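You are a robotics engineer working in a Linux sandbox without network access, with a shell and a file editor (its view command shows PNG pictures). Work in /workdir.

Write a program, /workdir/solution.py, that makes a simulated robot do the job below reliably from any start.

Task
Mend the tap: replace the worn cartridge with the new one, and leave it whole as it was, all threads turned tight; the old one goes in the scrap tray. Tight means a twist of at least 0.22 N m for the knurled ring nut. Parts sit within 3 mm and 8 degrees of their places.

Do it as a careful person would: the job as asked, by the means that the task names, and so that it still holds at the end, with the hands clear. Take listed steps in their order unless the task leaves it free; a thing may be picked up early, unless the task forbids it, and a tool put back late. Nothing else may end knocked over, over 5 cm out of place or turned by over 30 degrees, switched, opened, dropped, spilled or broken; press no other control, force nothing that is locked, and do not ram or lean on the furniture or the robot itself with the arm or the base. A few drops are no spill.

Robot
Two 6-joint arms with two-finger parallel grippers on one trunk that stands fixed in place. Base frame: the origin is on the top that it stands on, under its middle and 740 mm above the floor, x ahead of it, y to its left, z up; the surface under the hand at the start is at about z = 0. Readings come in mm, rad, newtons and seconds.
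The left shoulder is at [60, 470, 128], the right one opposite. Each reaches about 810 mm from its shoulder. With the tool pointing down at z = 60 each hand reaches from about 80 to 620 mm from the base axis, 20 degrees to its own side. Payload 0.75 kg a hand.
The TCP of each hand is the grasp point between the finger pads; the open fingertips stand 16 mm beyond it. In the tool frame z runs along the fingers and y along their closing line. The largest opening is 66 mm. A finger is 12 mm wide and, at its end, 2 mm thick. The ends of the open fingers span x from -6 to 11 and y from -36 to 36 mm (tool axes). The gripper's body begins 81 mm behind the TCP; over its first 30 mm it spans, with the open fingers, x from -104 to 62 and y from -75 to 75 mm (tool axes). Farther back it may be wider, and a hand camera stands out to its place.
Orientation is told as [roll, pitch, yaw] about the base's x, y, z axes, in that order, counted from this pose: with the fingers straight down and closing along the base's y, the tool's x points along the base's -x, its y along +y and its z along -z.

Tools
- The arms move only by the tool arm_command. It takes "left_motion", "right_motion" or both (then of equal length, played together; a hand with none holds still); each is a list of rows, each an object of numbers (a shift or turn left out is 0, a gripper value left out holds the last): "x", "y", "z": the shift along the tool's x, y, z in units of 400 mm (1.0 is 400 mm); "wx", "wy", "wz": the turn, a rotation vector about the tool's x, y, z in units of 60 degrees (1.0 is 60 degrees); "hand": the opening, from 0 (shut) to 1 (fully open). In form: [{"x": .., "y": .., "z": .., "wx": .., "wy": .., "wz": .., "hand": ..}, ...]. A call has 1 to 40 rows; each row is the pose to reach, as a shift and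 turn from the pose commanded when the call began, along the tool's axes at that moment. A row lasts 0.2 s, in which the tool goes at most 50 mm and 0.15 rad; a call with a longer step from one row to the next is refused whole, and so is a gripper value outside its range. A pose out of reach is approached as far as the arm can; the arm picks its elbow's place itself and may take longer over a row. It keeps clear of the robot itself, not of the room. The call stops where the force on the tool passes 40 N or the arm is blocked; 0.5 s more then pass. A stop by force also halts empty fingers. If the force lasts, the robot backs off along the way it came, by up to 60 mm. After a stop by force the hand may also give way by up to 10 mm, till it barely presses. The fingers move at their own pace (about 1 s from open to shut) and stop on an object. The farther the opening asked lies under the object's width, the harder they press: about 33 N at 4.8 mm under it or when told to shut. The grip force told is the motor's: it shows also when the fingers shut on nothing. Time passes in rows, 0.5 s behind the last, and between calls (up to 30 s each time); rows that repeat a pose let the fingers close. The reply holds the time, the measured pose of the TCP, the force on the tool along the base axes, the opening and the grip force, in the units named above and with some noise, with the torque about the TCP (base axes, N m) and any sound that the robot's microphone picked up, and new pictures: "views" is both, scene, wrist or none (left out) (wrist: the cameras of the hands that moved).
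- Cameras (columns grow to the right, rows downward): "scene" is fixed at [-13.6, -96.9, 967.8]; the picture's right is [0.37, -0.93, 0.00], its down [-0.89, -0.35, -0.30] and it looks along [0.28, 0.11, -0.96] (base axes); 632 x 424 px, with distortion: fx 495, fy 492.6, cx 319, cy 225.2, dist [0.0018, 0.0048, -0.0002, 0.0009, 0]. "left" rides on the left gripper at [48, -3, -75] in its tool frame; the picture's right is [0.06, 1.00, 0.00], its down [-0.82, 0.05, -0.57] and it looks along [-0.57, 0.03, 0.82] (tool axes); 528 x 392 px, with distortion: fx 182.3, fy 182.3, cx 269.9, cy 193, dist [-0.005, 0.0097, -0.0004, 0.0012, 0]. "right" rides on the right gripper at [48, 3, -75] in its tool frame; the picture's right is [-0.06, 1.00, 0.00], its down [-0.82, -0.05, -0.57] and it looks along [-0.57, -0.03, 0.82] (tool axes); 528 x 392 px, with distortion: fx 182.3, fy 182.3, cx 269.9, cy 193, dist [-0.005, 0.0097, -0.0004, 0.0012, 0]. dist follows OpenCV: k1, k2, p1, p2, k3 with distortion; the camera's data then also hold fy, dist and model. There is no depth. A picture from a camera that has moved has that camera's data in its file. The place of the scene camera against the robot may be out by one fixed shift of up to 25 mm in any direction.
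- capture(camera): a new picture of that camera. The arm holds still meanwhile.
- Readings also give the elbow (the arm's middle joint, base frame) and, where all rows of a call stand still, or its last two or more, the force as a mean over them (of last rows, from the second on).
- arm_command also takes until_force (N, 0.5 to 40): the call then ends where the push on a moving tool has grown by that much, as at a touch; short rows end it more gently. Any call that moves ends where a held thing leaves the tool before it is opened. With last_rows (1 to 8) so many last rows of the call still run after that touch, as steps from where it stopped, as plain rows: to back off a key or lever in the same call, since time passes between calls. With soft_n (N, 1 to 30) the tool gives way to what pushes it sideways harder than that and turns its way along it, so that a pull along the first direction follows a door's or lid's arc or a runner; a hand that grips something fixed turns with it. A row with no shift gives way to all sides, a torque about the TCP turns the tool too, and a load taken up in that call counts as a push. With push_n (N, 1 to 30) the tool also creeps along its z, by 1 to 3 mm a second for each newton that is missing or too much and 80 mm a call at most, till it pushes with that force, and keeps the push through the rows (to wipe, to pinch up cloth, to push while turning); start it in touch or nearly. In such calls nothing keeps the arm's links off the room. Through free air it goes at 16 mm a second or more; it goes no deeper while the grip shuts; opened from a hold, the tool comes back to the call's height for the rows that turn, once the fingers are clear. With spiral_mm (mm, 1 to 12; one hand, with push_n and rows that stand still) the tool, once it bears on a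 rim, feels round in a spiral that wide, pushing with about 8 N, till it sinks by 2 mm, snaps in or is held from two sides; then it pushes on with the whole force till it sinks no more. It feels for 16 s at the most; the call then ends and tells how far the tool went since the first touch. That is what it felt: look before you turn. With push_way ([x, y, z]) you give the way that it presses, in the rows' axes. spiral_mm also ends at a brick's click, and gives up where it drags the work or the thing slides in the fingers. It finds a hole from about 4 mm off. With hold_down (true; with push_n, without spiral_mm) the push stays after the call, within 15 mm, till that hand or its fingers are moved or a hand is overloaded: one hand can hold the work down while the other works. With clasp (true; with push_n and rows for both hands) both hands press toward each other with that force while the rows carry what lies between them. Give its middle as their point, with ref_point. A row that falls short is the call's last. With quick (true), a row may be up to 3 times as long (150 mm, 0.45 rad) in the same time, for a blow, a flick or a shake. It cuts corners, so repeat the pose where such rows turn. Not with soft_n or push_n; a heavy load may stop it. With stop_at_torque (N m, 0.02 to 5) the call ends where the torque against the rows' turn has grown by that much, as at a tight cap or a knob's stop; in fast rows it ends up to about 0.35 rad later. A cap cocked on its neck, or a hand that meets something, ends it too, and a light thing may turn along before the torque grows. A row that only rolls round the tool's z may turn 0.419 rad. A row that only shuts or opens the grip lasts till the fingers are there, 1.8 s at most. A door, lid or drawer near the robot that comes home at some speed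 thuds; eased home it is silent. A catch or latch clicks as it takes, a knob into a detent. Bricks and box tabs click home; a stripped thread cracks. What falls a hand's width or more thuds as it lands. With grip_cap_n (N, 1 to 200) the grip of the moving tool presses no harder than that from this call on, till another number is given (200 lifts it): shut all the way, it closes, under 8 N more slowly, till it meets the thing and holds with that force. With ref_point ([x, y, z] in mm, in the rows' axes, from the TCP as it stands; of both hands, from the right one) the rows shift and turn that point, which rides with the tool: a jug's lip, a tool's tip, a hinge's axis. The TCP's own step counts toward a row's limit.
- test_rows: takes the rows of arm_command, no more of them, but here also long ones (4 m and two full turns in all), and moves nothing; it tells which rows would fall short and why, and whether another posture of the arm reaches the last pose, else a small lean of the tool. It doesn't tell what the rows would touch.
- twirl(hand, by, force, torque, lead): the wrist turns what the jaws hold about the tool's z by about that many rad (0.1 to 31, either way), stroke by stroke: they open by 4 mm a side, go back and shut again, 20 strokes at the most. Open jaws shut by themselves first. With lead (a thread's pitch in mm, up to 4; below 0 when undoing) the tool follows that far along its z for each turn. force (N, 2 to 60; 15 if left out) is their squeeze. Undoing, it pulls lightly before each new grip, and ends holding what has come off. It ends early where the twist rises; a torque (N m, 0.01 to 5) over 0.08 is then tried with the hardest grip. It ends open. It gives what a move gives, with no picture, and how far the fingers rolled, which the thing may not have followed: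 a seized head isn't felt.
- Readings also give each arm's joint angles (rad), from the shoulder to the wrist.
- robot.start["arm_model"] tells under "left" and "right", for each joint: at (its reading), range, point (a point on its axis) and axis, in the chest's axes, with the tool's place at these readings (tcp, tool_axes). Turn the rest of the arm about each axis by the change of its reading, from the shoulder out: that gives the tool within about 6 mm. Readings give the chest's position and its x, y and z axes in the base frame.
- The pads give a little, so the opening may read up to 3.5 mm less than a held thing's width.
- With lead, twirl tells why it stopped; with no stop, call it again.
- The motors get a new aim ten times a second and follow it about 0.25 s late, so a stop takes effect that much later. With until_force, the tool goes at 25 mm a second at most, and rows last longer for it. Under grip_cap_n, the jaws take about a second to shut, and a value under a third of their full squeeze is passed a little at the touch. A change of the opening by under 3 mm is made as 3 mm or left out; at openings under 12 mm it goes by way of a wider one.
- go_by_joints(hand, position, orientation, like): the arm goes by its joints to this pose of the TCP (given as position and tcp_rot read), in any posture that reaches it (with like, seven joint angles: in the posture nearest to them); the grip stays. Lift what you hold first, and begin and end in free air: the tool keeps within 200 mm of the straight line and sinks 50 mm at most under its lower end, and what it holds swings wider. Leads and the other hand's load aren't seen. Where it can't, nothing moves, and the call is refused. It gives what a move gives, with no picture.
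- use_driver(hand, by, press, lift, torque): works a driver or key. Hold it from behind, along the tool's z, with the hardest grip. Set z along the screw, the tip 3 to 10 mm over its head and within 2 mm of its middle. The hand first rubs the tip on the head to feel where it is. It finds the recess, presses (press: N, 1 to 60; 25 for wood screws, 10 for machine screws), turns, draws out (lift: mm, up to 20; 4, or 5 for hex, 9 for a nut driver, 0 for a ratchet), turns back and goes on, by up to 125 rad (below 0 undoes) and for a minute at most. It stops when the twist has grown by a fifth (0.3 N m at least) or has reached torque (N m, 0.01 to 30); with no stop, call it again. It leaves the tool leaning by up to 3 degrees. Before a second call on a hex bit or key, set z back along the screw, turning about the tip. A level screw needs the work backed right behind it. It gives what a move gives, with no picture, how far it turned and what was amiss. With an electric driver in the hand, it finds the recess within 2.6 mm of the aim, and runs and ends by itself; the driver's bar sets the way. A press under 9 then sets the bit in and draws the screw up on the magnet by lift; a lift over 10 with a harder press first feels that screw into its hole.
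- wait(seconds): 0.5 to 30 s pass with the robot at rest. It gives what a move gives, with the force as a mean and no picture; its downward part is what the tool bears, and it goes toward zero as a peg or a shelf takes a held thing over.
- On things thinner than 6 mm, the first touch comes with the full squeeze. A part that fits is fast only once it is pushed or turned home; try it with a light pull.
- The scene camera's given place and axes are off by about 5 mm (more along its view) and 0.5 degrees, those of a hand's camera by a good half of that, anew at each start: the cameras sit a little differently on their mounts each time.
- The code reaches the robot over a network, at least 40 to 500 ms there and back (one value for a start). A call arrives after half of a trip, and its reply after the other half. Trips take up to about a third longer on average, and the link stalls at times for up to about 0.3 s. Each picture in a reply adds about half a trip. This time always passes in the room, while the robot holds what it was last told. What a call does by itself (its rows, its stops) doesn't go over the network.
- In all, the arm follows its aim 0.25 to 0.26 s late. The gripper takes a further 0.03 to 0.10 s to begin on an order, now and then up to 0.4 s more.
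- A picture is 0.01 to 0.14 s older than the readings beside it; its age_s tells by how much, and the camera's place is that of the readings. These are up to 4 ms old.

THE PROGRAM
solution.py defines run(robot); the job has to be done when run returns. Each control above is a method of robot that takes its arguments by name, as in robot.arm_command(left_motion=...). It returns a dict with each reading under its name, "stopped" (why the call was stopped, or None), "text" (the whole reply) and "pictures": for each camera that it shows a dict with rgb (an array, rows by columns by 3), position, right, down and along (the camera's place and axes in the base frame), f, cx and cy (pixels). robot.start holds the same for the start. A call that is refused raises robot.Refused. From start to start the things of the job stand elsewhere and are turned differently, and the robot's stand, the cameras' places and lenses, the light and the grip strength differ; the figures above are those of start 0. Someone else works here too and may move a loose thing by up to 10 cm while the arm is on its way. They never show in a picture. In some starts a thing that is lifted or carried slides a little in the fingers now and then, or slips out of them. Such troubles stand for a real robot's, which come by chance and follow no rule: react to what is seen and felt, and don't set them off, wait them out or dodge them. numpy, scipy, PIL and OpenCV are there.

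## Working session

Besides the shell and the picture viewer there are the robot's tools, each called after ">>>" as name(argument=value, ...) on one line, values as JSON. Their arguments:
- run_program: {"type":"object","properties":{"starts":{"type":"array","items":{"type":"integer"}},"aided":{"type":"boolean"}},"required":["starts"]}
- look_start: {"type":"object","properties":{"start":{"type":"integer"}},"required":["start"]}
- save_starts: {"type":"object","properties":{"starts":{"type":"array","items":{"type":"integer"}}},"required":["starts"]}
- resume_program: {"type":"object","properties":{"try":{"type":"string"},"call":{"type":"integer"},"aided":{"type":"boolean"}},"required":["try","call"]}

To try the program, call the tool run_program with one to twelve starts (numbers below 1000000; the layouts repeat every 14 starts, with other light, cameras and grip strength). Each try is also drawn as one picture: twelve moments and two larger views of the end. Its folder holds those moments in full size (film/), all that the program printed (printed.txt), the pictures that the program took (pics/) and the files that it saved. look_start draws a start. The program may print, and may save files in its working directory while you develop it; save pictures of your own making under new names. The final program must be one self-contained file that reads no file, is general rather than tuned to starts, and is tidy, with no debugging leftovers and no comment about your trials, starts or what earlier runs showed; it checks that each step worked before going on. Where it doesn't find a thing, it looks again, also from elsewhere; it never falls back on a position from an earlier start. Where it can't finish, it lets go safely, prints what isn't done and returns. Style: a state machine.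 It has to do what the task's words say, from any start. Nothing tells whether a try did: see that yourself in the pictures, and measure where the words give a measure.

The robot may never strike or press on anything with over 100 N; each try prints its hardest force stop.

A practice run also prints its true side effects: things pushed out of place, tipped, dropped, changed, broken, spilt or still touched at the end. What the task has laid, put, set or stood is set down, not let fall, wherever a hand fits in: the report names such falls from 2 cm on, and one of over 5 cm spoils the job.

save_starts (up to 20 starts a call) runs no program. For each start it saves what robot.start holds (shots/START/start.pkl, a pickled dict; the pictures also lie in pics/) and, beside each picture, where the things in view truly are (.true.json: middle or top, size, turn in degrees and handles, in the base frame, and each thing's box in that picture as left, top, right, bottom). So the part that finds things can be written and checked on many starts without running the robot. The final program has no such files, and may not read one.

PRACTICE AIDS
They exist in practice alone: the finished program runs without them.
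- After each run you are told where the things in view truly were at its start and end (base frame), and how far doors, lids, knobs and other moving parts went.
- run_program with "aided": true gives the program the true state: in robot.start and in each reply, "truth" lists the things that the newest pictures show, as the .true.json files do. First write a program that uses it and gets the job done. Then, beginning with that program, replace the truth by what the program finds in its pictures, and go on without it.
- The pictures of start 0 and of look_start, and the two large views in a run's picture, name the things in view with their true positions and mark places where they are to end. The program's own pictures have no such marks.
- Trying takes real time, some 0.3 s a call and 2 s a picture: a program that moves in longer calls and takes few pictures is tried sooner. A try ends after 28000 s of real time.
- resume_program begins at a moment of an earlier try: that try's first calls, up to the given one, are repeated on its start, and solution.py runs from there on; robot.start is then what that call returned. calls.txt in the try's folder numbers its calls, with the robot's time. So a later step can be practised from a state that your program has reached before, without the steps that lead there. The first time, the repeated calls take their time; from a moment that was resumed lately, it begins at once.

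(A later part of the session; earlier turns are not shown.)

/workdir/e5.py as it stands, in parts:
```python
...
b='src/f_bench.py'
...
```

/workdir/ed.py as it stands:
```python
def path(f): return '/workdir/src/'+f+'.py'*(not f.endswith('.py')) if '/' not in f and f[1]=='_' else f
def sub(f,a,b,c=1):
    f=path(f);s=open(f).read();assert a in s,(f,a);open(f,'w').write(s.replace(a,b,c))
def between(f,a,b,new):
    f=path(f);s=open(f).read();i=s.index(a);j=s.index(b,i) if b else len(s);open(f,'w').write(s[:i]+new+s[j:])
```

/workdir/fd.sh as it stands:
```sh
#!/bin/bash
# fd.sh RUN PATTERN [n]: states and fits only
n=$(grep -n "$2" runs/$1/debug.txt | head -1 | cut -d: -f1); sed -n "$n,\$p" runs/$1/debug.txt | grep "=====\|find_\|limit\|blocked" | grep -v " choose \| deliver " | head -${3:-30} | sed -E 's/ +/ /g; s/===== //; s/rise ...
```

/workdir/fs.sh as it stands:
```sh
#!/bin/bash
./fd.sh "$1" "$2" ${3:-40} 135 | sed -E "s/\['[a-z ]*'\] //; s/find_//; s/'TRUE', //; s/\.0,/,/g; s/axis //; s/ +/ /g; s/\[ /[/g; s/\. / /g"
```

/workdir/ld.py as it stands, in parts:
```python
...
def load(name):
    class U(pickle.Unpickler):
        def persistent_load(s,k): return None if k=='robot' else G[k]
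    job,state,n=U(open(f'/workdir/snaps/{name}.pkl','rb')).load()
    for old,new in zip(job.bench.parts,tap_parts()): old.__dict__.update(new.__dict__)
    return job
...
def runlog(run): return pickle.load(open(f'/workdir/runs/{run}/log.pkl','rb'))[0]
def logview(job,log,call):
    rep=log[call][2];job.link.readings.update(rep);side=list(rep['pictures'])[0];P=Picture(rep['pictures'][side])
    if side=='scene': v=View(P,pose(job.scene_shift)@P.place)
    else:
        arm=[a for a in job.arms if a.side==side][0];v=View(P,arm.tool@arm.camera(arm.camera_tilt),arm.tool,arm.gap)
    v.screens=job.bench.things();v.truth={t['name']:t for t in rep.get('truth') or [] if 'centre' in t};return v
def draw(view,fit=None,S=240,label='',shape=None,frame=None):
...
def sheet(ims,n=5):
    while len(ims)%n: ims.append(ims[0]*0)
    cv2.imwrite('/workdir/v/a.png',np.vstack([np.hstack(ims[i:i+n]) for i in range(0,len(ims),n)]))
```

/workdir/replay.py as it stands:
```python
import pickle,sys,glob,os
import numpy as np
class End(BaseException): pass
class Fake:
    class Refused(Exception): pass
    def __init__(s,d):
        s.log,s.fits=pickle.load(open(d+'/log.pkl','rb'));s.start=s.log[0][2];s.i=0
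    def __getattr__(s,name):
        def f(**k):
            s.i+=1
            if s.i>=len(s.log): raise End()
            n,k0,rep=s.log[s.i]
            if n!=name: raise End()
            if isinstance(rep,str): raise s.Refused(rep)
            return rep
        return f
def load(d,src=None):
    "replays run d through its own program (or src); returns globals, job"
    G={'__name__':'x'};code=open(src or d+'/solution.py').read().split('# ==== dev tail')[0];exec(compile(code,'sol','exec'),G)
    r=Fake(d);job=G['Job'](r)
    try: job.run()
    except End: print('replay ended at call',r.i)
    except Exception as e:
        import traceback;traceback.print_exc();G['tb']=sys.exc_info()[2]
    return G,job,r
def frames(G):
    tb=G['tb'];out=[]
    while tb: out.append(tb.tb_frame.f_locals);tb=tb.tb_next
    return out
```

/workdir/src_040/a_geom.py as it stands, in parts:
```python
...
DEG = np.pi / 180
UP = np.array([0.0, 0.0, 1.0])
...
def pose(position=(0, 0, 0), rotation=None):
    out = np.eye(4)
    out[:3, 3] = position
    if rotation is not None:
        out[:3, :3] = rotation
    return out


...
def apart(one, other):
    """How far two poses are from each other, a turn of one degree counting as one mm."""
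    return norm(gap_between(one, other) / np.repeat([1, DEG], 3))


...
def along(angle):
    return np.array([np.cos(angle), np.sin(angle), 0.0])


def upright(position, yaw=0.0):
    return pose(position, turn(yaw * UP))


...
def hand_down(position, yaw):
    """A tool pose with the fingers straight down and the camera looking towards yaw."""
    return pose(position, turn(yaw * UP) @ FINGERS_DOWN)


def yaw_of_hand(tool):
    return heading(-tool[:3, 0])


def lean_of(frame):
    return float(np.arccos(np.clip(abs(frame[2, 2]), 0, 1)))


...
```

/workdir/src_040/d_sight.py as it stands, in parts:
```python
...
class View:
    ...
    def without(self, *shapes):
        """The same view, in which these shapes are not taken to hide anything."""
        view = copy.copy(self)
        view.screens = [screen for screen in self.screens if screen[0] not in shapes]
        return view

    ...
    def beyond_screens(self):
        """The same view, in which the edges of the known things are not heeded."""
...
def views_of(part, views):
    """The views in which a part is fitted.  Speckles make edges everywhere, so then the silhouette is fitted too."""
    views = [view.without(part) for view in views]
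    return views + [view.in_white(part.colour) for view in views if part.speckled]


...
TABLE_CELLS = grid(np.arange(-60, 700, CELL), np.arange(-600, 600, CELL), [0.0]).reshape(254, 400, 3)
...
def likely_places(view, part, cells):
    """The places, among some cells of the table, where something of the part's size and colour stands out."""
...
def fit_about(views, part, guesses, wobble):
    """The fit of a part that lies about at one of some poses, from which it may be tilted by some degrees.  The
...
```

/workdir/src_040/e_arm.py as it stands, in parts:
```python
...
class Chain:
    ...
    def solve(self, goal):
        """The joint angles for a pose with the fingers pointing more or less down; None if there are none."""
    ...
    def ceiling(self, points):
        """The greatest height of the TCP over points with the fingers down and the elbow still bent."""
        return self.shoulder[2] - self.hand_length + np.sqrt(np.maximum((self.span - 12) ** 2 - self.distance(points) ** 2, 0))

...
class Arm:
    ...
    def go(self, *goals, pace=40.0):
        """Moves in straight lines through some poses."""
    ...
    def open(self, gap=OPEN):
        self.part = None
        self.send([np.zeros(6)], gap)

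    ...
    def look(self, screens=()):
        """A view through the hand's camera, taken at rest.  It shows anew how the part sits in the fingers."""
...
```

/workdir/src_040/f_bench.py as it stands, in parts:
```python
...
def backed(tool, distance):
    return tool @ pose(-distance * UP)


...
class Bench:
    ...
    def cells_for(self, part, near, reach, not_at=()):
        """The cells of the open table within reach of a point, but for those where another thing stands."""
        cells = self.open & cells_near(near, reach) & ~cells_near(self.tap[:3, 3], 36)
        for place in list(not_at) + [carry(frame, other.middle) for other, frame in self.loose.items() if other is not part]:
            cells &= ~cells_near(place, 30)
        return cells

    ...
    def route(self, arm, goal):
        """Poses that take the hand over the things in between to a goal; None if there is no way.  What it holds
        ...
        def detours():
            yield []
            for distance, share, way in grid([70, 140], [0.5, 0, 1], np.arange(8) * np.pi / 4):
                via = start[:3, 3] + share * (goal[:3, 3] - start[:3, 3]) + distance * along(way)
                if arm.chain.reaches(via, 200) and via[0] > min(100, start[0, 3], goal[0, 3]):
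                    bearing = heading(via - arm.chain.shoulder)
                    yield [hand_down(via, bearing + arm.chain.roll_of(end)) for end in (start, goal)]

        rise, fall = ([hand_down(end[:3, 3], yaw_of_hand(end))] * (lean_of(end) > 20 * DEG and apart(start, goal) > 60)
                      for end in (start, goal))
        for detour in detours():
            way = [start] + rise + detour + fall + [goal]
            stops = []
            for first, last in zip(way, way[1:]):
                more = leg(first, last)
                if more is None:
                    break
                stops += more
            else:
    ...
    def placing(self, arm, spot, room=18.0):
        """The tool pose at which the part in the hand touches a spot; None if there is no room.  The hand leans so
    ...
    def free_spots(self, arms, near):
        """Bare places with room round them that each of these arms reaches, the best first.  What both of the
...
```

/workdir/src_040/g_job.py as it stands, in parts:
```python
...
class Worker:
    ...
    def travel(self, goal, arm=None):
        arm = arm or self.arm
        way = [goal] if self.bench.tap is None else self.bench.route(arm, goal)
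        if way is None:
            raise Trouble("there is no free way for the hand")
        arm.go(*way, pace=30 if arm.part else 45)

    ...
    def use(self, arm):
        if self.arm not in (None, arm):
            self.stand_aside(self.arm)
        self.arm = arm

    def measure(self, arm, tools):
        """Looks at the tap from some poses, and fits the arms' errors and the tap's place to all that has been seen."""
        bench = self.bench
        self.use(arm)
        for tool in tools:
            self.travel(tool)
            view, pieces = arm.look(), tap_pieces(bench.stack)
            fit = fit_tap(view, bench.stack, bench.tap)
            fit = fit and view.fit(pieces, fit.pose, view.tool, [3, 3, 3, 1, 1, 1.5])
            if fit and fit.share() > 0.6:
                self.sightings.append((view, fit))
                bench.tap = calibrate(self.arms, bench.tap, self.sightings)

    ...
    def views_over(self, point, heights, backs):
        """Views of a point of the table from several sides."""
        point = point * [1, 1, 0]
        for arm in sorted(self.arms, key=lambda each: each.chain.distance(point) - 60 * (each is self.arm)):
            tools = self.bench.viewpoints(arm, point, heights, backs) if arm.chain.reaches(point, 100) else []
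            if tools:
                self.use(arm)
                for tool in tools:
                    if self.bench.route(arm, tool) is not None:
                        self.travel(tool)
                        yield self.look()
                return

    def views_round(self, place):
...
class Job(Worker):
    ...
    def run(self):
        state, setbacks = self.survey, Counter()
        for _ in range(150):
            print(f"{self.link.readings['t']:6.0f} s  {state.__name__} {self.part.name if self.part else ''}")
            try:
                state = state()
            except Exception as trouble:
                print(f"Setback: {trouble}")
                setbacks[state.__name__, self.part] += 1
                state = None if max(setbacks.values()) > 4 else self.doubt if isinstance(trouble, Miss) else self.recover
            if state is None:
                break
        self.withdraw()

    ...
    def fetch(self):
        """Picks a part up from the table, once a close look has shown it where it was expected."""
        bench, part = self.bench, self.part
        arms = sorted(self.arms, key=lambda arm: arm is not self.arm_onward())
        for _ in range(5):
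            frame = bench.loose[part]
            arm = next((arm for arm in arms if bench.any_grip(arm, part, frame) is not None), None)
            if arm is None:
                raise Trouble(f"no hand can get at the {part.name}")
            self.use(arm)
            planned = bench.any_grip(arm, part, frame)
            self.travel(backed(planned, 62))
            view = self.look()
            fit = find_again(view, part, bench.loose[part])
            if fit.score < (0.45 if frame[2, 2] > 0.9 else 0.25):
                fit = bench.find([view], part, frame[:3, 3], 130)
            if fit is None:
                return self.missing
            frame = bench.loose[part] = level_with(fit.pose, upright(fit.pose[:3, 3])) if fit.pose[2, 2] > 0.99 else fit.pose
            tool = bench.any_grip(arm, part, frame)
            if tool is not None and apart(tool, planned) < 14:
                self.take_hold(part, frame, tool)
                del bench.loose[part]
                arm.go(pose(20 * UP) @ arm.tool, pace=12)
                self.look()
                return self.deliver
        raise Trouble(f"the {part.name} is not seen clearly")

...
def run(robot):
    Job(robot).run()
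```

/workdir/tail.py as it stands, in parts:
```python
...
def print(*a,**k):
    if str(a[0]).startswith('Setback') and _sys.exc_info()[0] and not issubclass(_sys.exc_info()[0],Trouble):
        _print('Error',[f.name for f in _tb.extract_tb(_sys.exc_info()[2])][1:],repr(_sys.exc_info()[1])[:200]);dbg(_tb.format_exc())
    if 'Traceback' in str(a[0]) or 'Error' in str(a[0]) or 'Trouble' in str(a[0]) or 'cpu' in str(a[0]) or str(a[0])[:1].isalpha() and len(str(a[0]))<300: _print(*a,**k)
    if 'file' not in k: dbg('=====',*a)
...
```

View /workdir/runs/041_start6/film.png

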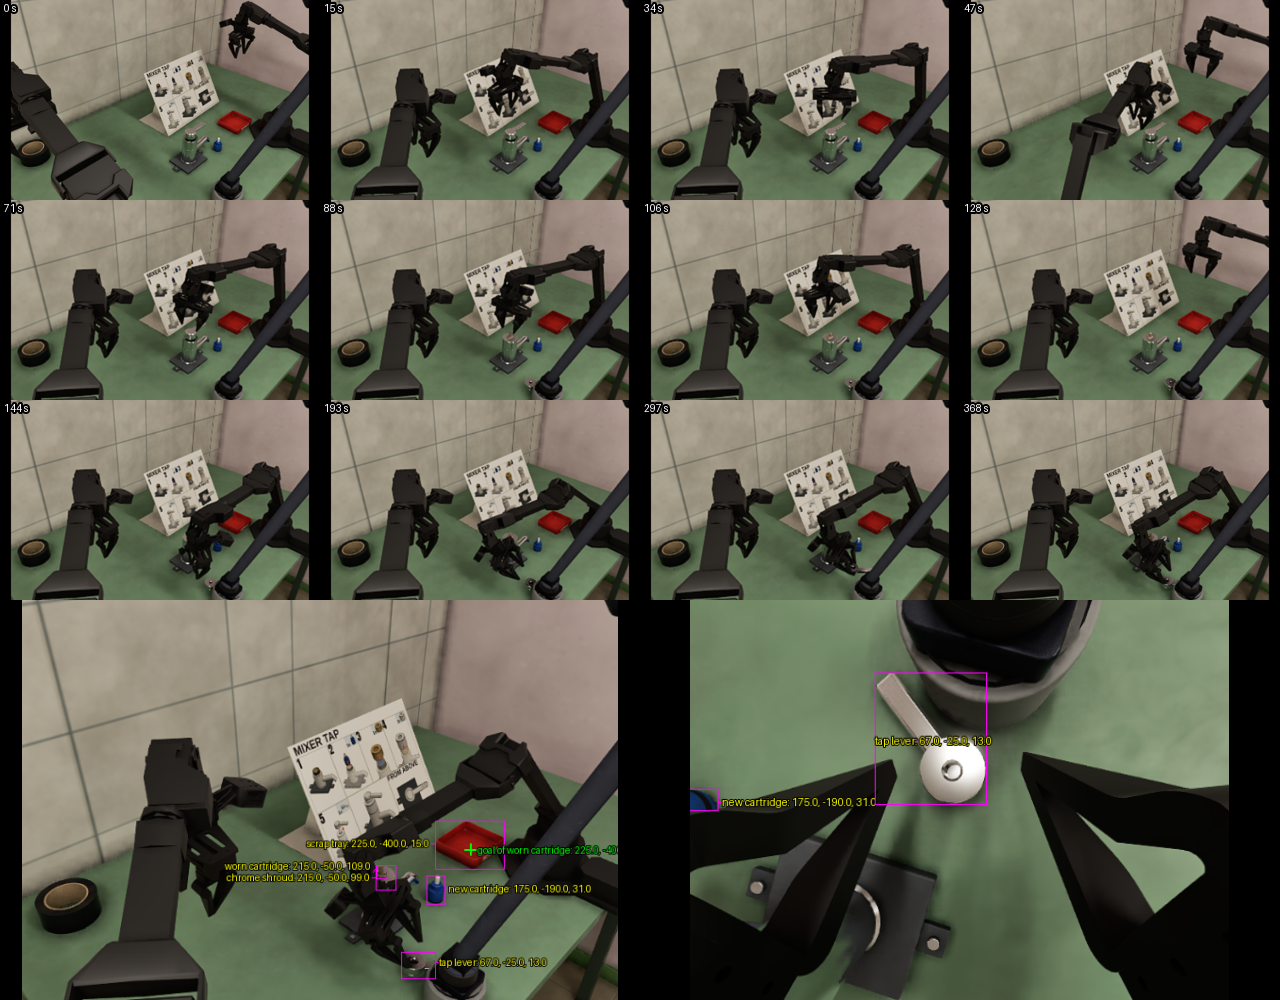

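```bash
cd /workdir && cat snap.py | head -40; ./fs.sh 041_start0 "search lever" 30 | cut -c1-170; grep -n -B4 "fell short" runs/041_start0/debug.txt | cut -c1-200
```

```text
"snap.py RUN CALL [STATE]: pickles the job of a run at the state that began after that call (numbers as in debug.txt)"
import sys,pickle,os
from replay import *
run,call=sys.argv[1],int(sys.argv[2]);want=sys.argv[3] if len(sys.argv)>3 else None
d='/workdir/runs/'+run;code=open(d+'/solution.py').read();G={'__name__':'x'}
os.chdir('/tmp');exec(compile(code,'sol','exec'),G);r=Fake(d);old=G['dbg']
class P(pickle.Pickler):
    def persistent_id(s,o):
        if isinstance(o,G['_Proxy']): return 'robot'
        if isinstance(o,type) and G.get(o.__name__) is o: return o.__name__
        if isinstance(o,G['Shape']): return next((k for k,v in G.items() if v is o),None)
def hook(*a,**k):
    w=str(a[0]).split()
    if len(w)>2 and w[1]=='s' and G['_N'][0]>=call and want in(None,w[2]):
        [G['_JOB'][0].__dict__.pop(k,None) for k in('deliver','choose','survey')];name=f"{run}_{G['_N'][0]}";P(open(f'/workdir/snaps/{name}.pkl','wb')).dump((G['_JOB'][0],w[2],G['_N'][0]))
        print('snap',name,a[0]);os._exit(0)
G['print']=hook;sys.stdout.reconfigure(line_buffering=True)
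G['run'](r)
105 s search lever
 changed [array([-33., 69., 0.]), array([30., 96., 0.])]
 part [13.6 80 1.4] [-0 0 100.] 1v 107 score 0.15 ([-26, 73, 13.0], 0)
 part [8.3 95.6 14.5] [50 -86 0.] 3v 69 score 0.23 ([-26, 73, 13.0], 0)
 part [459.8 -112.4 25.3] [-39 -92 -0.] 1v 88 score 0.33 ([-26, 73, 13.0], 0)
 part [486.5 -102.8 4.6] [-1 -1 100.] 1v 157 score 0.25 ([-26, 73, 13.0], 0)
 part [488.6 -100 -4.2] [-0 -1 100.] 1v 162 score 0.24 ([-26, 73, 13.0], 0)
 part [487.5 -101.7 0.9] [0 -0 100.] 1v 146 score 0.15 ([-26, 73, 13.0], 0)
 part [490.2 -102.6 3.5] [2 -0 100.] 3v 163 score 0.19 ([-26, 73, 13.0], 0)
Setback: the right arm fell short of its goal
240 s recover lever
241 s search lever
 changed [array([-33., 69., 0.]), array([30., 96., 0.])]
 part [-5.3 71.3 -4.4] [0 -0 100.] 1v 122 score 0.15 ([-26, 73, 13.0], 0)
 part [8.9 98.5 18.2] [49 -87 -3.] 3v 72 score 0.28 ([-26, 73, 13.0], 0)
 part [459.2 -114.5 24.7] [-46 -89 4.] 1v 103 score 0.28 ([-26, 73, 13.0], 0)
 part [266.7 75.8 23.7] [-34 94 -1.] 1v 94 score 0.24 ([-26, 73, 13.0], 0)
 part [258.8 86.4 22.5] [-0 -0 -100.] 1v 101 score 0.24 ([-26, 73, 13.0], 0)
 part [354.8 474.1 23.7] [-97 25 0.] 1v 105 score 0.29 ([-26, 73, 13.0], 0)
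 part [440.2 -203.1 6 ] [-0 0 100.] 1v 92 score 0.25 ([-26, 73, 13.0], 0)
 part [-12.1 65.9 1.3] [-0 0 100.] 1v 153 score 0.2 ([-26, 73, 13.0], 0)
 part [439.3 -202.3 32.1] [0 -0 -100.] 1v 86 score 0.2 ([-26, 73, 13.0], 0)
 part [264 91.7 23.7] [5 -100 1.] 1v 68 score 0.28 ([-26, 73, 13.0], 0)
 part [260.9 105.3 26.6] [16 -99 -0.] 1v 76 score 0.28 ([-26, 73, 13.0], 0)
 part [273.6 70.6 21 ] [-100 -5 -0.] 1v 73 score 0.34 ([-26, 73, 13.0], 0)
 part [267.4 74.3 17.4] [-29 96 -1.] 3v 80 score 0.18 ([-26, 73, 13.0], 0)
 part [464.5 -141.4 6.7] [0 -0 100.] 1v 153 score 0.21 ([-26, 73, 13.0], 0)
 part [417.3 -238.9 25.6] [-50 -87 4.] 1v 102 score 0.38 ([-26, 73, 13.0], 0)
 part [437.3 -257.5 5 ] [0 0 100.] 1v 165 score 0.29 ([-26, 73, 13.0], 0)
 part [461.4 -192 -1.2] [0 0 100.] 1v 162 score 0.19 ([-26, 73, 13.0], 0)
122-       find_part ['lever'] [ 490.2 -102.6    3.5] axis [  2.  -0. 100.] 3v yaw 62.4 share [0.42] 163 rise 0 score 0.19 ('TRUE', [-26.0, 73.0, 13.0], 0)
123-75 235.1 go<travel<views_over<views_round<leads<search r 18 [ 87.5 -54.3 -59.9] -124  | [359.4   1.4 143. ] 51  F [ 0.   0.2 -3.3] Tz -0.03 gap 66.0  
124-76 238.7 go<travel<views_over<views_round<leads<search r 18 [-10.2 104.6 -45.9] -127  | [291.6  53.7 177.7] 152  F [-0.7 -1.6  1. ] Tz -0.03 gap 66.0  
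125-77 239.5 go<travel<views_over<views_round<leads<search r 10 [-41.7 -39.1 -20.1] -66  | [292.1  54.7 169.3] 154  F [ 2.1  4.6 -1.1] Tz -0.03 gap 66.0  
126:===== Setback: the right arm fell short of its goal
```

```bash
cd /workdir && ./fs.sh 041_start1 "search lever" 32 | cut -c1-150; grep -n -B2 "fell short" runs/041_start1/debug.txt | cut -c1-200; grep -B8 -m1 "fetch lever" runs/041_start1/debug.txt | cut -c1-200
```

```text
119 s search lever
 changed [array([279., -6., 0.]), array([297., -75., 0.])]
 part [279.7 6.2 32.1] [-0 1 -100.] 3v 118 score 0.28 ([281, -28, 19.0], 122)
 part [293.3 -26 29.1] [-5 3 -100.] 3v 130 score 0.13 ([281, -28, 19.0], 122)
 part [130.8 148.4 21.1] [-0 0 -100.] 1v 126 score 0.21 ([281, -28, 19.0], 122)
 part [211.3 110 26.2] [-5 100 2.] 1v 67 score 0.33 ([281, -28, 19.0], 122)
 part [201.9 110.5 1.9] [4 -3 100.] 3v 107 score 0.19 ([281, -28, 19.0], 122)
 part [138.2 57.4 34.4] [98 19 -1.] 1v 39 score 0.19 ([281, -28, 19.0], 122)
 part [127.5 50.2 22.5] [0 0 -100.] 1v 109 score 0.27 ([281, -28, 19.0], 122)
 part [295.3 46.5 2.6] [0 0 100.] 1v 155 score 0.19 ([281, -28, 19.0], 122)
 part [290.4 -36 0.2] [0 0 100.] 1v 81 score 0.32 ([281, -28, 19.0], 122)
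 part [278.4 6 32.2] [-8 -7 -99.] 3v 130 score 0.3 ([281, -28, 19.0], 122)
 part [278.7 25 26.1] [-27 96 1.] 1v 105 score 0.28 ([281, -28, 19.0], 122)
 part [308 53.3 21.6] [-98 -21 -1.] 1v 105 score 0.27 ([281, -28, 19.0], 122)
 part [199.7 97.9 17.6] [7 -100 1.] 1v 51 score 0.25 ([281, -28, 19.0], 122)
 part [224.9 67.1 24.8] [-100 -5 2.] 1v 36 score 0.3 ([281, -28, 19.0], 122)
 part [284.2 52 30.8] [-16 -18 -97.] 1v 136 score 0.19 ([281, -28, 19.0], 122)
 part [203.4 150.6 18.3] [-5 100 -0.] 1v 106 score 0.35 ([281, -28, 19.0], 122)
 part [202.9 115.5 5 ] [-8 10 99.] 3v 94 score 0.19 ([281, -28, 19.0], 122)
 part [281.3 49.5 1.2] [-0 0 100.] 1v 156 score 0.24 ([281, -28, 19.0], 122)
 part [309.8 55.7 25.3] [0 0 -100.] 1v 95 score 0.15 ([281, -28, 19.0], 122)
 part [348.7 -219.2 1.2] [-0 0 100.] 1v 150 score 0.28 ([281, -28, 19.0], 122)
 part [137.2 55.9 21.6] [-0 -0 -100.] 1v 71 score 0.36 ([281, -28, 19.0], 122)
 part [131.2 56.7 -0.7] [-0 -0 100.] 3v 122 score 0.17 ([281, -28, 19.0], 122)
 part [168.7 195.4 21 ] [2 -100 0.] 1v 51 score 0.39 ([281, -28, 19.0], 122)
 part [132 145.5 -7.8] [0 -0 100.] 1v 60 score 0.2 ([281, -28, 19.0], 122)
 part [198.8 145.5 -4.1] [0 1 100.] 3v 138 score 0.12 ([281, -28, 19.0], 122)
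 part [205.9 80.4 -2.3] [0 0 100.] 1v 140 score 0.27 ([281, -28, 19.0], 122)
 part None
 part [302.2 109.1 20.9] [-0 -0 -100.] 1v 131 score 0.19 ([281, -28, 19.0], 122)
 part [204.9 51.5 28.4] [-0 1 -100.] 1v 125 score 0.35 ([281, -28, 19.0], 122)
 part [216.5 56.7 17 ] [-100 1 0.] 3v 76 score 0.18 ([281, -28, 19.0], 122)
252-       find_part ['lever'] [216.5  56.7  17. ] axis [-100.    1.    0.] 3v yaw 89.7 share [0.25] 76 rise 0 score 0.18 ('TRUE', [281.0, -28.0, 19.0], 122)
253-182 908.7 go<travel<views_over<views_round<leads<search l 10 [-103.   -56.1 -126.5] 24  | [281.4 -33.3 168.6] -43  F [-2.   6.2 -0.8] Tz 0.05 gap 66.0  
254:===== Setback: the left arm fell short of its goal
--
409-       find_part ['lever'] [197.7  58.9  25. ] axis [ 14.  -2. -99.] 3v yaw 103.9 share [0.35] 99 rise 0 score 0.2 ('TRUE', [281.0, -28.0, 19.0], 122)
410-306 1633.9 go<travel<views_over<views_round<leads<search l 10 [-102.3  -56.6 -125.2] 24  | [283.8 -33.3 167.8] -43  F [-3.9  8.2 -0.8] Tz 0.04 gap 66.0  
411:===== Setback: the left arm fell short of its goal
--
589-447 2417.2 go<travel<views_over<views_round<leads<search l 18 [ 210.3 -177.6  -71.4] 121  | [238.  -51.8 147.1] 38  F [ 0.4  0.3 -1.3] Tz 0.03 gap 66.0  
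590-448 2418.4 go<travel<views_over<views_round<leads<search l 4 [-52.1 -17.1  -6.3] 25  | [262.5 -45.4 154.2] 28  F [ 0.2 -0.1  1.8] Tz 0.01 gap 66.0  
591:===== Setback: the left arm fell short of its goal
--
597-451 2421.7 go<travel<stand_aside<leads<search l 18 [-80.  247.    7.7] 86  | [260.7 -42.3 146.5] 28  F [ 3.3 -9.1 -0.2] Tz -0.01 gap 66.0  
598-452 2423.5 go<travel<stand_aside<leads<search l 8 [ 103.4   39.7 -151.8] 31  | [200.2 -43.9 203.5] 10  F [-2.2  4.1 -0.6] Tz 0.01 gap 66.0  
599:===== Setback: the left arm fell short of its goal
584 3158.2 go<travel<views_over<search l 18 [-8.7 -6.2 -4. ] -84  | [212.8  34.4 138.8] -14  F [ 0.4 -0.7 -4.7] Tz 0.02 gap 66.0  
585 3161.9 go<travel<views_over<search l 15 [ 8.8 -5.4 20.6] -81  | [203.   28.6 135.1] 67  F [ 0.6 -1.4  2.4] Tz 0.03 gap 66.0  
586 3162.9 look<look<views_over<search l 1 [0. 0. 0.] 0  | [203.   28.7 134.9] 67  F [ 0.1 -0.9  2.9] Tz -0.01 gap 66.0  
587 3167.4 go<travel<views_over<search l 18 [-25.6  11.7 -41.1] 107  | [204.7  56.4 164.3] -40  F [  3.2 -10.6   0.9] Tz 0.02 gap 66.0  
588 3169.2 go<travel<views_over<search l 5 [ 6.2  6.  -4.4] 30  | [204.   65.  168.9] -71  F [ 2.7 -7.6  0.7] Tz 0.02 gap 66.0  
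589 3170.2 look<look<views_over<search l 1 [0. 0. 0.] 0  | [204.   65.1 169. ] -71  F [ 3.7 -7.5  0.4] Tz 0.03 gap 66.0  
       find_part ['lever'] [205.2  58.6  -4. ] axis [ -0.  -0. 100.] 3v yaw 85.0 share [0.34] 143 rise 0 score 0.21 ('TRUE', [281.0, -28.0, 19.0], 122)
=====   3170 s  choose lever
=====   3170 s  fetch lever
```

```bash
cd /workdir && python3 - <<'E'
from ld import *
np.set_printoptions(precision=2)
for run,calls in(('041_start0',(74,75,76,77)),('041_start1',(181,182,446,447,448,451,452))):
    log=runlog(run)
    for k in calls:
        r=log[k][2];s='left' if 'left_motion' in log[k][1] else 'right'
        print(run[-1],k,s,r[s+'_joint angles'],r[s+'_position'],r[s+'_tcp_rot'],r[('left' if s=='right' else 'right')+'_position'],r['stopped'],[l for l in r['text'].split('\n') if not l.startswith(('left','right','chest','t:'))])
E
grep -n "look<look<views_over<search" runs/041_start1/debug.txt | head -3 | cut -c1-120;  grep -n "look<look<views_over<search" runs/041_start0/debug.txt | head -5 | cut -c1-120; cat zoom.py | head -20
```

```text
0 74 right [0.817, 0.792, 0.0, 0.778, -0.033, 1.634, 2.037] [436.2, -78.8, 96.9] [-0.042, -0.059, -1.22] [211.4, 329.1, 303.0] None []
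0 75 right [1.014, 0.688, 0.0, 0.829, -0.051, 1.574, 0.061] [357.1, -11.5, 139.4] [-0.049, -0.056, 0.953] [211.1, 329.9, 303.2] None []
0 76 right [1.129, 0.939, 0.0, 0.234, 0.049, 1.932, -1.548] [291.1, 41.5, 173.9] [-0.037, -0.047, 2.697] [211.0, 329.9, 303.2] None []
0 77 right [1.129, 0.951, 0.0, 0.241, 0.051, 1.925, -1.58] [291.5, 42.4, 165.6] [-0.026, -0.047, 2.728] [211.0, 329.9, 303.2] None []
1 181 left [1.203, 0.384, 0.0, 1.47, 0.051, 1.274, 0.721] [216.0, 38.9, 101.0] [-0.045, 0.021, -0.466] [203.7, -335.2, 299.7] None []
1 182 left [1.155, 0.932, 0.0, 0.267, 0.056, 1.953, 0.363] [274.4, -40.4, 168.8] [-0.045, 0.026, -0.812] [203.3, -335.6, 300.0] None []
1 446 left [1.269, 0.368, 0.0, 1.368, 0.045, 1.381, 2.581] [189.4, 24.1, 137.5] [0.026, 0.044, 1.322] [208.4, -332.4, 303.6] None []
1 447 left [1.239, 0.927, 0.0, 0.353, 0.058, 1.901, 1.862] [230.2, -58.3, 147.2] [0.054, 0.04, 0.607] [207.8, -332.6, 304.2] None []
1 448 left [1.19, 0.977, 0.0, 0.229, 0.068, 1.96, 1.637] [255.2, -52.3, 154.5] [0.026, 0.061, 0.422] [207.8, -332.6, 304.2] None []
1 451 left [1.192, 0.958, 0.0, 0.293, 0.068, 1.943, 1.635] [253.3, -49.1, 146.6] [0.056, 0.059, 0.424] [207.8, -332.6, 304.2] None []
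1 452 left [1.304, 0.88, 0.0, 0.243, 0.051, 2.035, 1.433] [192.5, -49.8, 203.7] [0.009, 0.047, 0.107] [207.8, -332.6, 304.2] None []
97:56 130.4 look<look<views_over<search l 1 [0. 0. 0.] 0  | [220.2   2.8  97.1] -8  F [-3.   9.5 -1.5] Tz -0.03 gap 66.0
100:59 138.5 look<look<views_over<search l 1 [0. 0. 0.] 0  | [261.7 -13.6  98.8] -157  F [ 0.3 -0.6  1.6] Tz 0.0 gap 66.
105:64 154.5 look<look<views_over<search l 1 [0. 0. 0.] 0  | [247.4 -59.1 100. ] 61  F [-5.1 15.8 -3.1] Tz -0.02 gap 66.
97:56 113.1 look<look<views_over<search l 1 [0. 0. 0.] 0  | [ 22.8 113.1  95.3] -60  F [1.1 7.3 0.3] Tz -0.01 gap 66.0  
100:59 119.8 look<look<views_over<search l 1 [0. 0. 0.] 0  | [ 49.8 103.1 101.8] -163  F [ 0.5  7.6 -1.1] Tz 0.03 gap 66
104:63 130.1 look<look<views_over<search l 1 [0. 0. 0.] 0  | [ 44.  110.4  98.8] 43  F [ 0.   7.1 -1.3] Tz 0.04 gap 66.0
112:68 182.1 look<look<views_over<search r 1 [0. 0. 0.] 0  | [ 412.  -158.9   96.1] 41  F [-6.3 -6.3  0.1] Tz 0.04 gap 6
115:70 188.6 look<look<views_over<search r 1 [0. 0. 0.] 0  | [ 437.5 -111.1  100.2] 144  F [-9.3 -8.4 -1.4] Tz -0.04 gap
"zoom.py RUN CALL ...: zoom on the last fit of that call -> v/a.png"
import sys,pickle,numpy as np,cv2
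from pic import G
def z(run,call,S=300):
    log,fits=pickle.load(open(f'/workdir/runs/{run}/log.pkl','rb'))
    first=int([l for l in open(f'/workdir/runs/{run}/debug.txt') if l[:1].isdigit()][0].split()[0])
    d=list(log[call-first+1][2]['pictures'].values())[0];P=G['Picture'](d)
    n,name,pts,fr,good=[f for f in fits if f[0]==call][-1];px=P.project(G['carry'](fr,pts))
    c=(px.min(0)+px.max(0))/2;k=S/((px.max(0)-px.min(0)).max()+20)
    M=np.array([[k,0,S/2-k*c[0]],[0,k,S/2-k*c[1]]]);im=cv2.warpAffine(np.array(d['rgb'],np.uint8)[...,::-1].copy(),M,(S,S),flags=cv2.INTER_CUBIC);b=im.copy()
    for p,g in zip(px@M[:,:2].T+M[:,2],good): cv2.circle(b,tuple(int(round(v)) for v in p),1,(0,255,255) if g else (255,0,255),-1)
    cv2.putText(im,f'{run} {call}',(4,12),0,.4,(255,255,255));return np.vstack([im,b])
if __name__=='__main__':
    ims=[]
    for a in sys.argv[1:]:
        if '_' in a: run=a
        else: ims.append(z(run,int(a),380 if len(sys.argv)<8 else 300))
    cv2.imwrite('/workdir/v/a.png',np.hstack(ims))
```

```bash
cd /workdir && python3 - <<'E'
from ld import *
np.set_printoptions(precision=2)
job=load('033_start1_49');c=job.arms[0].chain;print(c.shoulder,c.span,c.hand_length,c.points)
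for d in range(400,660,20):
    p=c.shoulder*[1,1,0]+d*along(-1.2);j=c.solve(hand_down(p+c.ceiling(p)*UP,0));print(d,round(c.ceiling(p)),j)
E
sed -n 246,253p runs/041_start1/debug.txt | cut -c1-200; sed -n 583,590p runs/041_start1/debug.txt | cut -c1-200
```

```text
[ 60.09 469.98 128.  ] 605.931896829007 199.72007911395187 [[ 60.09 469.98  80.  ]
 [ 60.09 469.98 128.  ]
 [115.36 404.65 421.7 ]
 [241.   255.8  467.  ]
 [303.87 181.38 489.7 ]
 [302.87 182.48 385.  ]]
400 367 [1.2  0.35 0.59 0.   2.2  1.2 ]
420 348 [1.2  0.39 0.59 0.   2.16 1.2 ]
440 327 [1.2  0.44 0.59 0.   2.11 1.2 ]
460 304 [1.2  0.49 0.59 0.   2.05 1.2 ]
480 278 [1.2  0.55 0.59 0.   2.   1.2 ]
500 249 [1.2  0.61 0.59 0.   1.94 1.2 ]
520 215 [1.2  0.67 0.59 0.   1.87 1.2 ]
540 176 [1.2  0.75 0.59 0.   1.8  1.2 ]
560 126 [1.2  0.84 0.59 0.   1.71 1.2 ]
580 56 [1.2  0.96 0.59 0.   1.59 1.2 ]
600 -72 [1.2  1.24 0.48 0.   1.43 1.2 ]
620 -72 None
640 -72 None
176 865.0 go<travel<views_over<search l 18 [-8.6 -5.8 -2.9] -89  | [208.4  39.1 152. ] -6  F [ 1.8 -6.3 -1.9] Tz -0.04 gap 66.0  
177 869.4 go<travel<views_over<search l 17 [ 7.2 -6.6 23.7] -84  | [200.3  32.9 134.3] 78  F [-1.   3.7 -2.1] Tz -0.01 gap 66.0  
178 870.3 look<look<views_over<search l 1 [0. 0. 0.] 0  | [200.4  32.9 134.4] 78  F [-0.4  2.7 -2.2] Tz 0.03 gap 66.0  
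179 874.9 go<travel<views_over<search l 18 [-15.2 -16.1 -11.9] 82  | [219.4  43.1 144.9] -4  F [ 3.6 -8.1  0.9] Tz 0.01 gap 66.0  
180 876.4 go<travel<views_over<search l 4 [-6.1  5.1 52.9] 21  | [223.8  44.6 101.5] -25  F [ 0.  -1.   2.8] Tz -0.05 gap 66.0  
181 877.4 look<look<views_over<search l 1 [0. 0. 0.] 0  | [223.9  44.7 101.2] -25  F [-0.7  0.4  2.8] Tz 0.0 gap 66.0  
       find_part ['lever'] [216.5  56.7  17. ] axis [-100.    1.    0.] 3v yaw 89.7 share [0.25] 76 rise 0 score 0.18 ('TRUE', [281.0, -28.0, 19.0], 122)
182 908.7 go<travel<views_over<views_round<leads<search l 10 [-103.   -56.1 -126.5] 24  | [281.4 -33.3 168.6] -43  F [-2.   6.2 -0.8] Tz 0.05 gap 66.0  
442 2381.1 go<travel<views_over<search l 5 [-3.7 -2.1 14.9] -29  | [209.8  31.7 134.5] -72  F [0.2 0.3 3.6] Tz -0.03 gap 66.0  
443 2382.0 look<look<views_over<search l 1 [0. 0. 0.] 0  | [209.7  31.7 134.3] -72  F [0.5 0.4 2. ] Tz 0.01 gap 66.0  
444 2386.7 go<travel<views_over<search l 18 [  0.5  -9.9 -30.6] -109  | [201.5  28.6 154.5] 37  F [ 3.5 -9.2  1.1] Tz -0.03 gap 66.0  
445 2389.1 go<travel<views_over<search l 8 [ 1.3  3.2 27.7] -41  | [198.   29.5 137.9] 78  F [ 0.9 -1.   2.9] Tz 0.01 gap 66.0  
446 2390.0 look<look<views_over<search l 1 [0. 0. 0.] 0  | [197.9  29.6 137.7] 78  F [ 0.7 -1.6  2.7] Tz -0.03 gap 66.0  
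       find_part ['lever'] [214.7  98.1  29.2] axis [-99. -17.  -1.] 3v yaw 99.4 share [0.24] 45 rise 0 score 0.19 ('TRUE', [281.0, -28.0, 19.0], 122)
447 2417.2 go<travel<views_over<views_round<leads<search l 18 [ 210.3 -177.6  -71.4] 121  | [238.  -51.8 147.1] 38  F [ 0.4  0.3 -1.3] Tz 0.03 gap 66.0  
448 2418.4 go<travel<views_over<views_round<leads<search l 4 [-52.1 -17.1  -6.3] 25  | [262.5 -45.4 154.2] 28  F [ 0.2 -0.1  1.8] Tz 0.01 gap 66.0  
```

```bash
cd /workdir && cat > t31.py <<'E'
from ld import *
import sys
ims=[]
for a in sys.argv[1:]:
    if '_' in a: run=a;log=runlog(run);first=int([l for l in open(f'runs/{run}/debug.txt') if l[:1].isdigit()][0].split()[0]);continue
    d=list(log[int(a)-first+1][2]['pictures'].values())[0];im=np.uint8(255*(np.float32(d['rgb'])/255)**0.8)[...,::-1]
    im=cv2.resize(im,(528,392));cv2.putText(im,f'{run} {a}',(4,12),0,.4,(255,255,255));ims.append(im)
sheet(ims,3)
E
python3 t31.py 041_start1 56 59 64 041_start0 56 59 63
```

```text
(no output)
```

View /workdir/v/a.png

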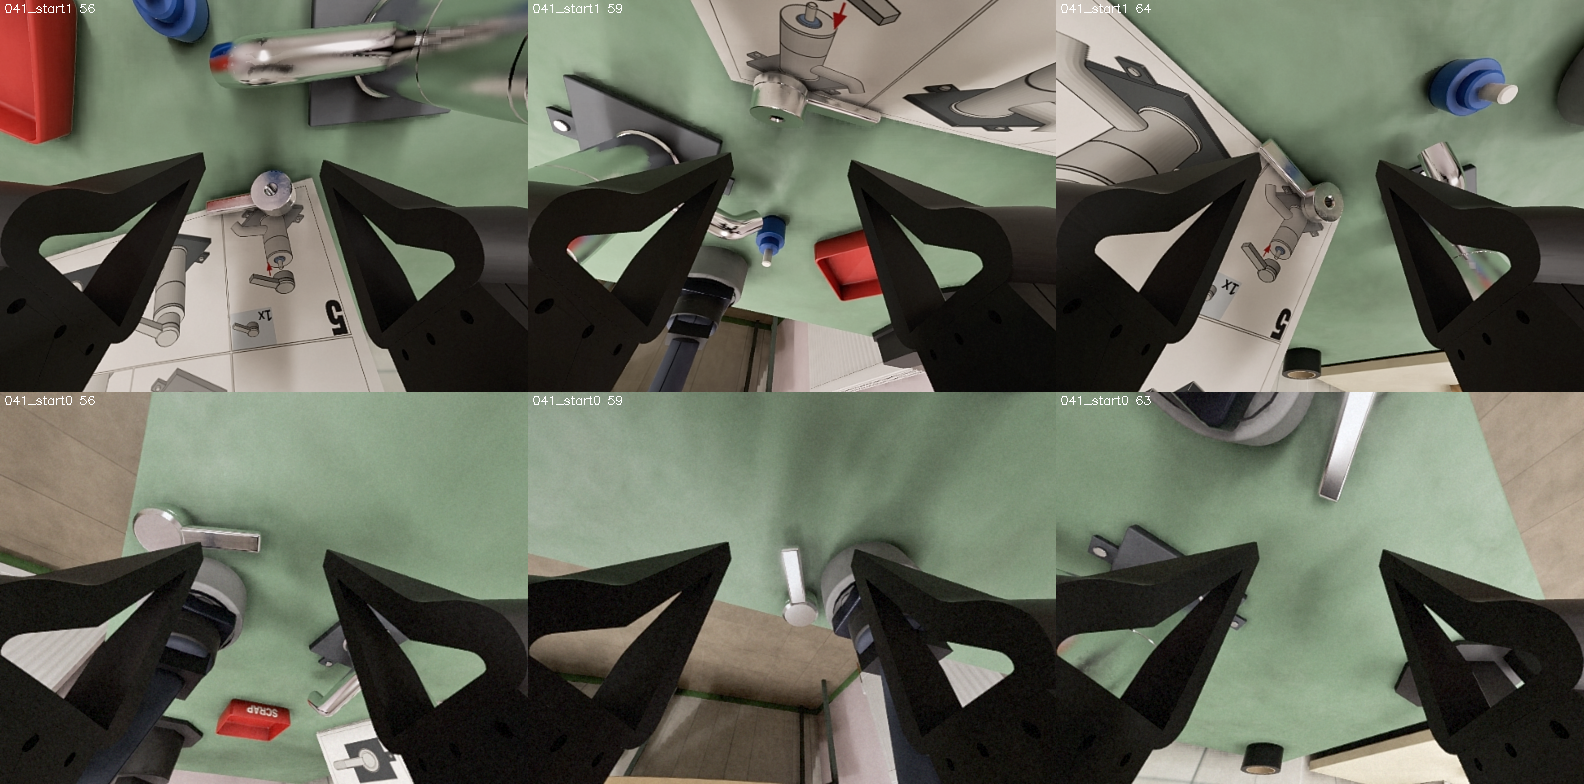

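```bash
cd /workdir && python3 - <<'E'
from ed import *
sub('g_job','''            if tools:
                self.use(arm)
                for tool in tools:
                    if self.bench.route(arm, tool) is not None:
                        self.travel(tool)
                        yield self.look()
                return
''','''            for tool in tools:
                self.use(arm)
                if self.bench.route(arm, tool) is not None:
                    self.travel(tool)
                    yield self.look()
            if tools:
                return
''')
sub('f_bench','''        rise, fall = ([hand_down(end[:3, 3], yaw_of_hand(end))] * (lean_of(end) > 20 * DEG and apart(start, goal) > 60)
                      for end in (start, goal))
''','''        rise, fall = ([hand_down(backed(end, 90)[:3, 3], yaw_of_hand(end))] * (lean_of(end) > 15 * DEG and apart(start, goal) > 60)
                      for end in (start, goal))
''')
sub('g_job','for _ in range(150):','for _ in range(300):')
E
grep -n "park lever" runs/041_start6/debug.txt | head -1; grep -B2 -m1 "park lever" runs/041_start6/debug.txt | cut -c1-170;  grep -B2 -m1 "search lever" runs/041_start0/debug.txt | cut -c1-70; grep -B2 -m1 "search lever" runs/041_start1/debug.txt | cut -c1-70; grep -B3 -m1 "park lever" runs/041_start6/debug.txt | head -1| cut -c1-100
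```

```text
123:=====    202 s  park lever
=====    202 s  deliver lever
   find_ deliver [-66.   2.  75.]
=====    202 s  park lever
52 105.4 go<recover l 4 [ -2.8   0.5 -28.8] 0  | [221.4  55.4 235.7] -
=====    105 s  choose lever
=====    105 s  search lever
51 119.2 go<recover l 3 [ -2.8  -1.  -34. ] 0  | [165.9 103.2 232.1] -
=====    119 s  choose lever
=====    119 s  search lever
       find_held ['lever'] [ 9.  -0.6 -1.3] axis [-66.   2.  75.] 1v yaw -42.9 share [0.82] 95 rise 
```

```bash
cd /workdir && sed -n 108,122p runs/041_start6/debug.txt | cut -c1-190; python3 snap.py 041_start0 52 search; python3 snap.py 041_start1 51 search; N=$(sed -n 1,122p runs/041_start6/debug.txt | grep -E "^[0-9]" | tail -1 | cut -d' ' -f1); python3 snap.py 041_start6 $N park
```

```text
       find_part ['lever'] [73.1 -2.2 26. ] axis [  -1.   -1. -100.] 3v yaw -125.0 share [0.82] 117 rise 0 score 0.65 ('TRUE', [52.0, -26.0, 13.0], 180)
=====    160 s  choose lever
=====    160 s  fetch lever
67 193.3 go<travel<fetch r 17 [-22.2  28.7  31.6] -29  | [116.1  19.   67.4] 26  F [-0.1 -2.3  3. ] Tz 0.09 gap 65.6  
68 194.1 look<look<fetch r 1 [0. 0. 0.] 0  | [116.4  19.1  66.4] 26  F [-2.5 -7.1  1.1] Tz 0.0 gap 65.6  
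       find_again ['lever'] [72.3 -3.4 22.7] axis [  -1.   -2. -100.] 1v yaw -125.5 share [0.79] 124 rise 0 score 0.7 ('TRUE', [52.0, -26.0, 13.0], 180)
69 196.2 go<take_hold<fetch r 4 [13.3 -0.2 27.6] 5  | [94.5  4.5 44.2] 20  F [ 4.1 14.3 -2. ] Tz 0.06 gap 65.6  
70 197.4 go<take_hold<fetch r 3 [ 0.5  0.8 24.5] 0  | [81.7 -0.  25. ] 20  F [ 3.6 13.3 -2.4] Tz 0.12 gap 65.6  
71 198.4 step<settle<take_hold<fetch r 2 [-4.1 -1.3 14.7] 1  | [78.  -0.3 19.4] 20  F [0.5 4.  2. ] Tz 0.15 gap 65.6  
72 200.1 close_on<take_hold<fetch r 1 [0. 0. 0.] 0  | [77.  -1.6 18.2] 20  F [0.6 1.9 0.9] Tz 0.04 gap 41.1  
73 201.3 go<fetch r 3 [ 15.    2.9 -27.4] -1  | [78.9 -2.2 26.6] 18  F [  0.6   8.5 -17. ] Tz -0.31 gap 41.1  
74 202.1 look<look<fetch r 1 [0. 0. 0.] 0  | [79.1 -3.2 27.3] 18  F [ -0.8   5.3 -17.3] Tz -0.3 gap 41.1  
       find_held ['lever'] [ 9.  -0.6 -1.3] axis [-66.   2.  75.] 1v yaw -42.9 share [0.82] 95 rise 0 score 0.79 ('TRUE', [54.0, -28.0, 18.0], 171)
=====    202 s  deliver lever
   find_ deliver [-66.   2.  75.]
snap 041_start0_52    105 s  search lever
snap 041_start1_51    119 s  search lever
snap 041_start6_74    202 s  park lever
```

```bash
cd /workdir && python3 - <<'E'
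from ed import *
sub('g_job','''                del bench.loose[part]
                arm.go(pose(20 * UP) @ arm.tool, pace=12)
''','''                del bench.loose[part]
                arm.go(backed(arm.tool, 20 / np.cos(lean_of(tool))), pace=12)
''')
E
cat > t32.py <<'E'
from ld import *
import time
job=load('041_start6_74');b=job.bench;arm=job.arm;t=time.time()
for spot in b.free_spots([arm,arm],arm.load[:3,3])[:12]:
    tool=b.placing(arm,spot)
    r=tool is not None and b.route(arm,pose(30*UP)@tool)
    print(spot,tool is not None and round(lean_of(tool)/DEG),r and [(f[:3,3].round(),round(yaw_of_hand(f)/DEG),round(lean_of(f)/DEG)) for f in r],round(time.time()-t,1))
E
python3 t32.py | cut -c1-330 | sed 's/array//g'
cat > t33.py <<'E'
from ld import *
job=load('041_start0_52');log=runlog('041_start0');b=job.bench
V=[logview(job,log,c) for c in (56,59,63)];part=b.lever
cells=b.cells_for(part,np.array([-33,69,0.]),50);print(cells.sum(),TABLE_CELLS[cells].min(0),TABLE_CELLS[cells].max(0))
print(likely_places(V[0].without(part).beyond_screens(),part,cells))
fr=upright((-54.5,58.5,0),27*DEG);ims=[draw(v,shape=part,frame=fr) for v in V]
f=fit_about([v.beyond_screens() for v in views_of(part,V)],part,[fr],0.7);print(f.pose[:3,3],f.score);ims.append(draw(V[0],f));sheet(ims)
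E
python3 t33.py
```

```text
[  70. -170.    0.] 56 [(([79., -3., 88.]), 18, 32), (([88.,  1., 95.]), 18, 26), (([96.,  4., 95.]), 18, 20), (([107.,   9.,  69.]), 18, 12), (([121.,  15.,  78.]), 18, 1), (([123.,  16.,  78.]), 18, 0), (([142., -86.,  78.]), 8, 0), (([142., -86.,  78.]), -24, 0), (([  -8., -155.,  
[  85. -170.    0.] 56 [(([79., -3., 88.]), 18, 32), (([88.,  1., 95.]), 18, 26), (([96.,  4., 95.]), 18, 20), (([107.,   9.,  69.]), 18, 12), (([121.,  15.,  78.]), 18, 1), (([123.,  16.,  78.]), 18, 0), (([150., -86.,  78.]), 7, 0), (([150., -86.,  89.]), -14, 0), (([150., -86.,  89
[  55. -170.    0.] 56 [(([79., -3., 88.]), 18, 32), (([88.,  1., 95.]), 18, 26), (([96.,  4., 95.]), 18, 20), (([107.,   9.,  69.]), 18, 12), (([121.,  15.,  78.]), 18, 1), (([123.,  16.,  78.]), 18, 0), (([135., -86.,  78.]), 9, 0), (([135., -86.,  78.]), -26, 0), (([ -23., -155.,  
[  40. -170.    0.] 56 [(([79., -3., 88.]), 18, 32), (([88.,  1., 95.]), 18, 26), (([96.,  4., 95.]), 18, 20), (([107.,   9.,  69.]), 18, 12), (([121.,  15.,  78.]), 18, 1), (([123.,  16.,  78.]), 18, 0), (([127., -86.,  78.]), 10, 0), (([127., -86.,  78.]), -28, 0), (([ -38., -155., 
[  85. -155.    0.] 56 [(([79., -3., 88.]), 18, 32), (([88.,  1., 95.]), 18, 26), (([96.,  4., 95.]), 18, 20), (([107.,   9.,  69.]), 18, 12), (([121.,  15.,  78.]), 18, 1), (([123.,  16.,  78.]), 18, 0), (([150., -78.,  78.]), 7, 0), (([150., -78.,  89.]), -22, 0), (([   7., -140.,  
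[  70. -155.    0.] 56 [(([79., -3., 88.]), 18, 32), (([88.,  1., 95.]), 18, 26), (([96.,  4., 95.]), 18, 20), (([107.,   9.,  69.]), 18, 12), (([121.,  15.,  78.]), 18, 1), (([123.,  16.,  78.]), 18, 0), (([142., -78.,  78.]), 8, 0), (([142., -78.,  78.]), -24, 0), (([  -8., -140.,  
[  55. -155.    0.] 56 [(([79., -3., 88.]), 18, 32), (([88.,  1., 95.]), 18, 26), (([96.,  4., 95.]), 18, 20), (([107.,   9.,  69.]), 18, 12), (([121.,  15.,  78.]), 18, 1), (([123.,  16.,  78.]), 18, 0), (([135., -78.,  78.]), 9, 0), (([135., -78.,  78.]), -26, 0), (([ -23., -140.,  
[  40. -155.    0.] 56 [(([79., -3., 88.]), 18, 32), (([88.,  1., 95.]), 18, 26), (([96.,  4., 95.]), 18, 20), (([107.,   9.,  69.]), 18, 12), (([121.,  15.,  78.]), 18, 1), (([123.,  16.,  78.]), 18, 0), (([127., -78.,  78.]), 11, 0), (([127., -78.,  78.]), -27, 0), (([ -38., -140., 
[  85. -140.    0.] 56 [(([79., -3., 88.]), 18, 32), (([88.,  1., 95.]), 18, 26), (([96.,  4., 95.]), 18, 20), (([107.,   9.,  69.]), 18, 12), (([121.,  15.,  78.]), 18, 1), (([123.,  16.,  78.]), 18, 0), (([150., -72.,  78.]), 8, 0), (([150., -72.,  78.]), -7, 0), (([   6., -146.,   
[  70. -140.    0.] 56 [(([79., -3., 88.]), 18, 32), (([88.,  1., 95.]), 18, 26), (([96.,  4., 95.]), 18, 20), (([107.,   9.,  69.]), 18, 12), (([121.,  15.,  78.]), 18, 1), (([123.,  16.,  78.]), 18, 0), (([142., -72.,  78.]), 9, 0), (([142., -72.,  78.]), -9, 0), (([  -9., -146.,   
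[  70. -185.    0.] 56 [(([79., -3., 88.]), 18, 32), (([88.,  1., 95.]), 18, 26), (([96.,  4., 95.]), 18, 20), (([107.,   9.,  69.]), 18, 12), (([121.,  15.,  78.]), 18, 1), (([123.,  16.,  78.]), 18, 0), (([142., -93.,  78.]), 8, 0), (([142., -93.,  78.]), -24, 0), (([  -8., -170.,  
[  55. -185.    0.] 56 [(([79., -3., 88.]), 18, 32), (([88.,  1., 95.]), 18, 26), (([96.,  4., 95.]), 18, 20), (([107.,   9.,  69.]), 18, 12), (([121.,  15.,  78.]), 18, 1), (([123.,  16.,  78.]), 18, 0), (([135., -93.,  78.]), 9, 0), (([135., -93.,  78.]), -26, 0), (([ -23., -170.,  
484 [-60.  27.   0.] [ 15. 117.   0.]
[array([-45.,  63.,   0.]), array([ 3., 93.,  0.]), array([-24.,  75.,   0.]), array([-3., 72.,  0.])]
[-48.2  58.8  -3.5] 0.5915993417937356
```

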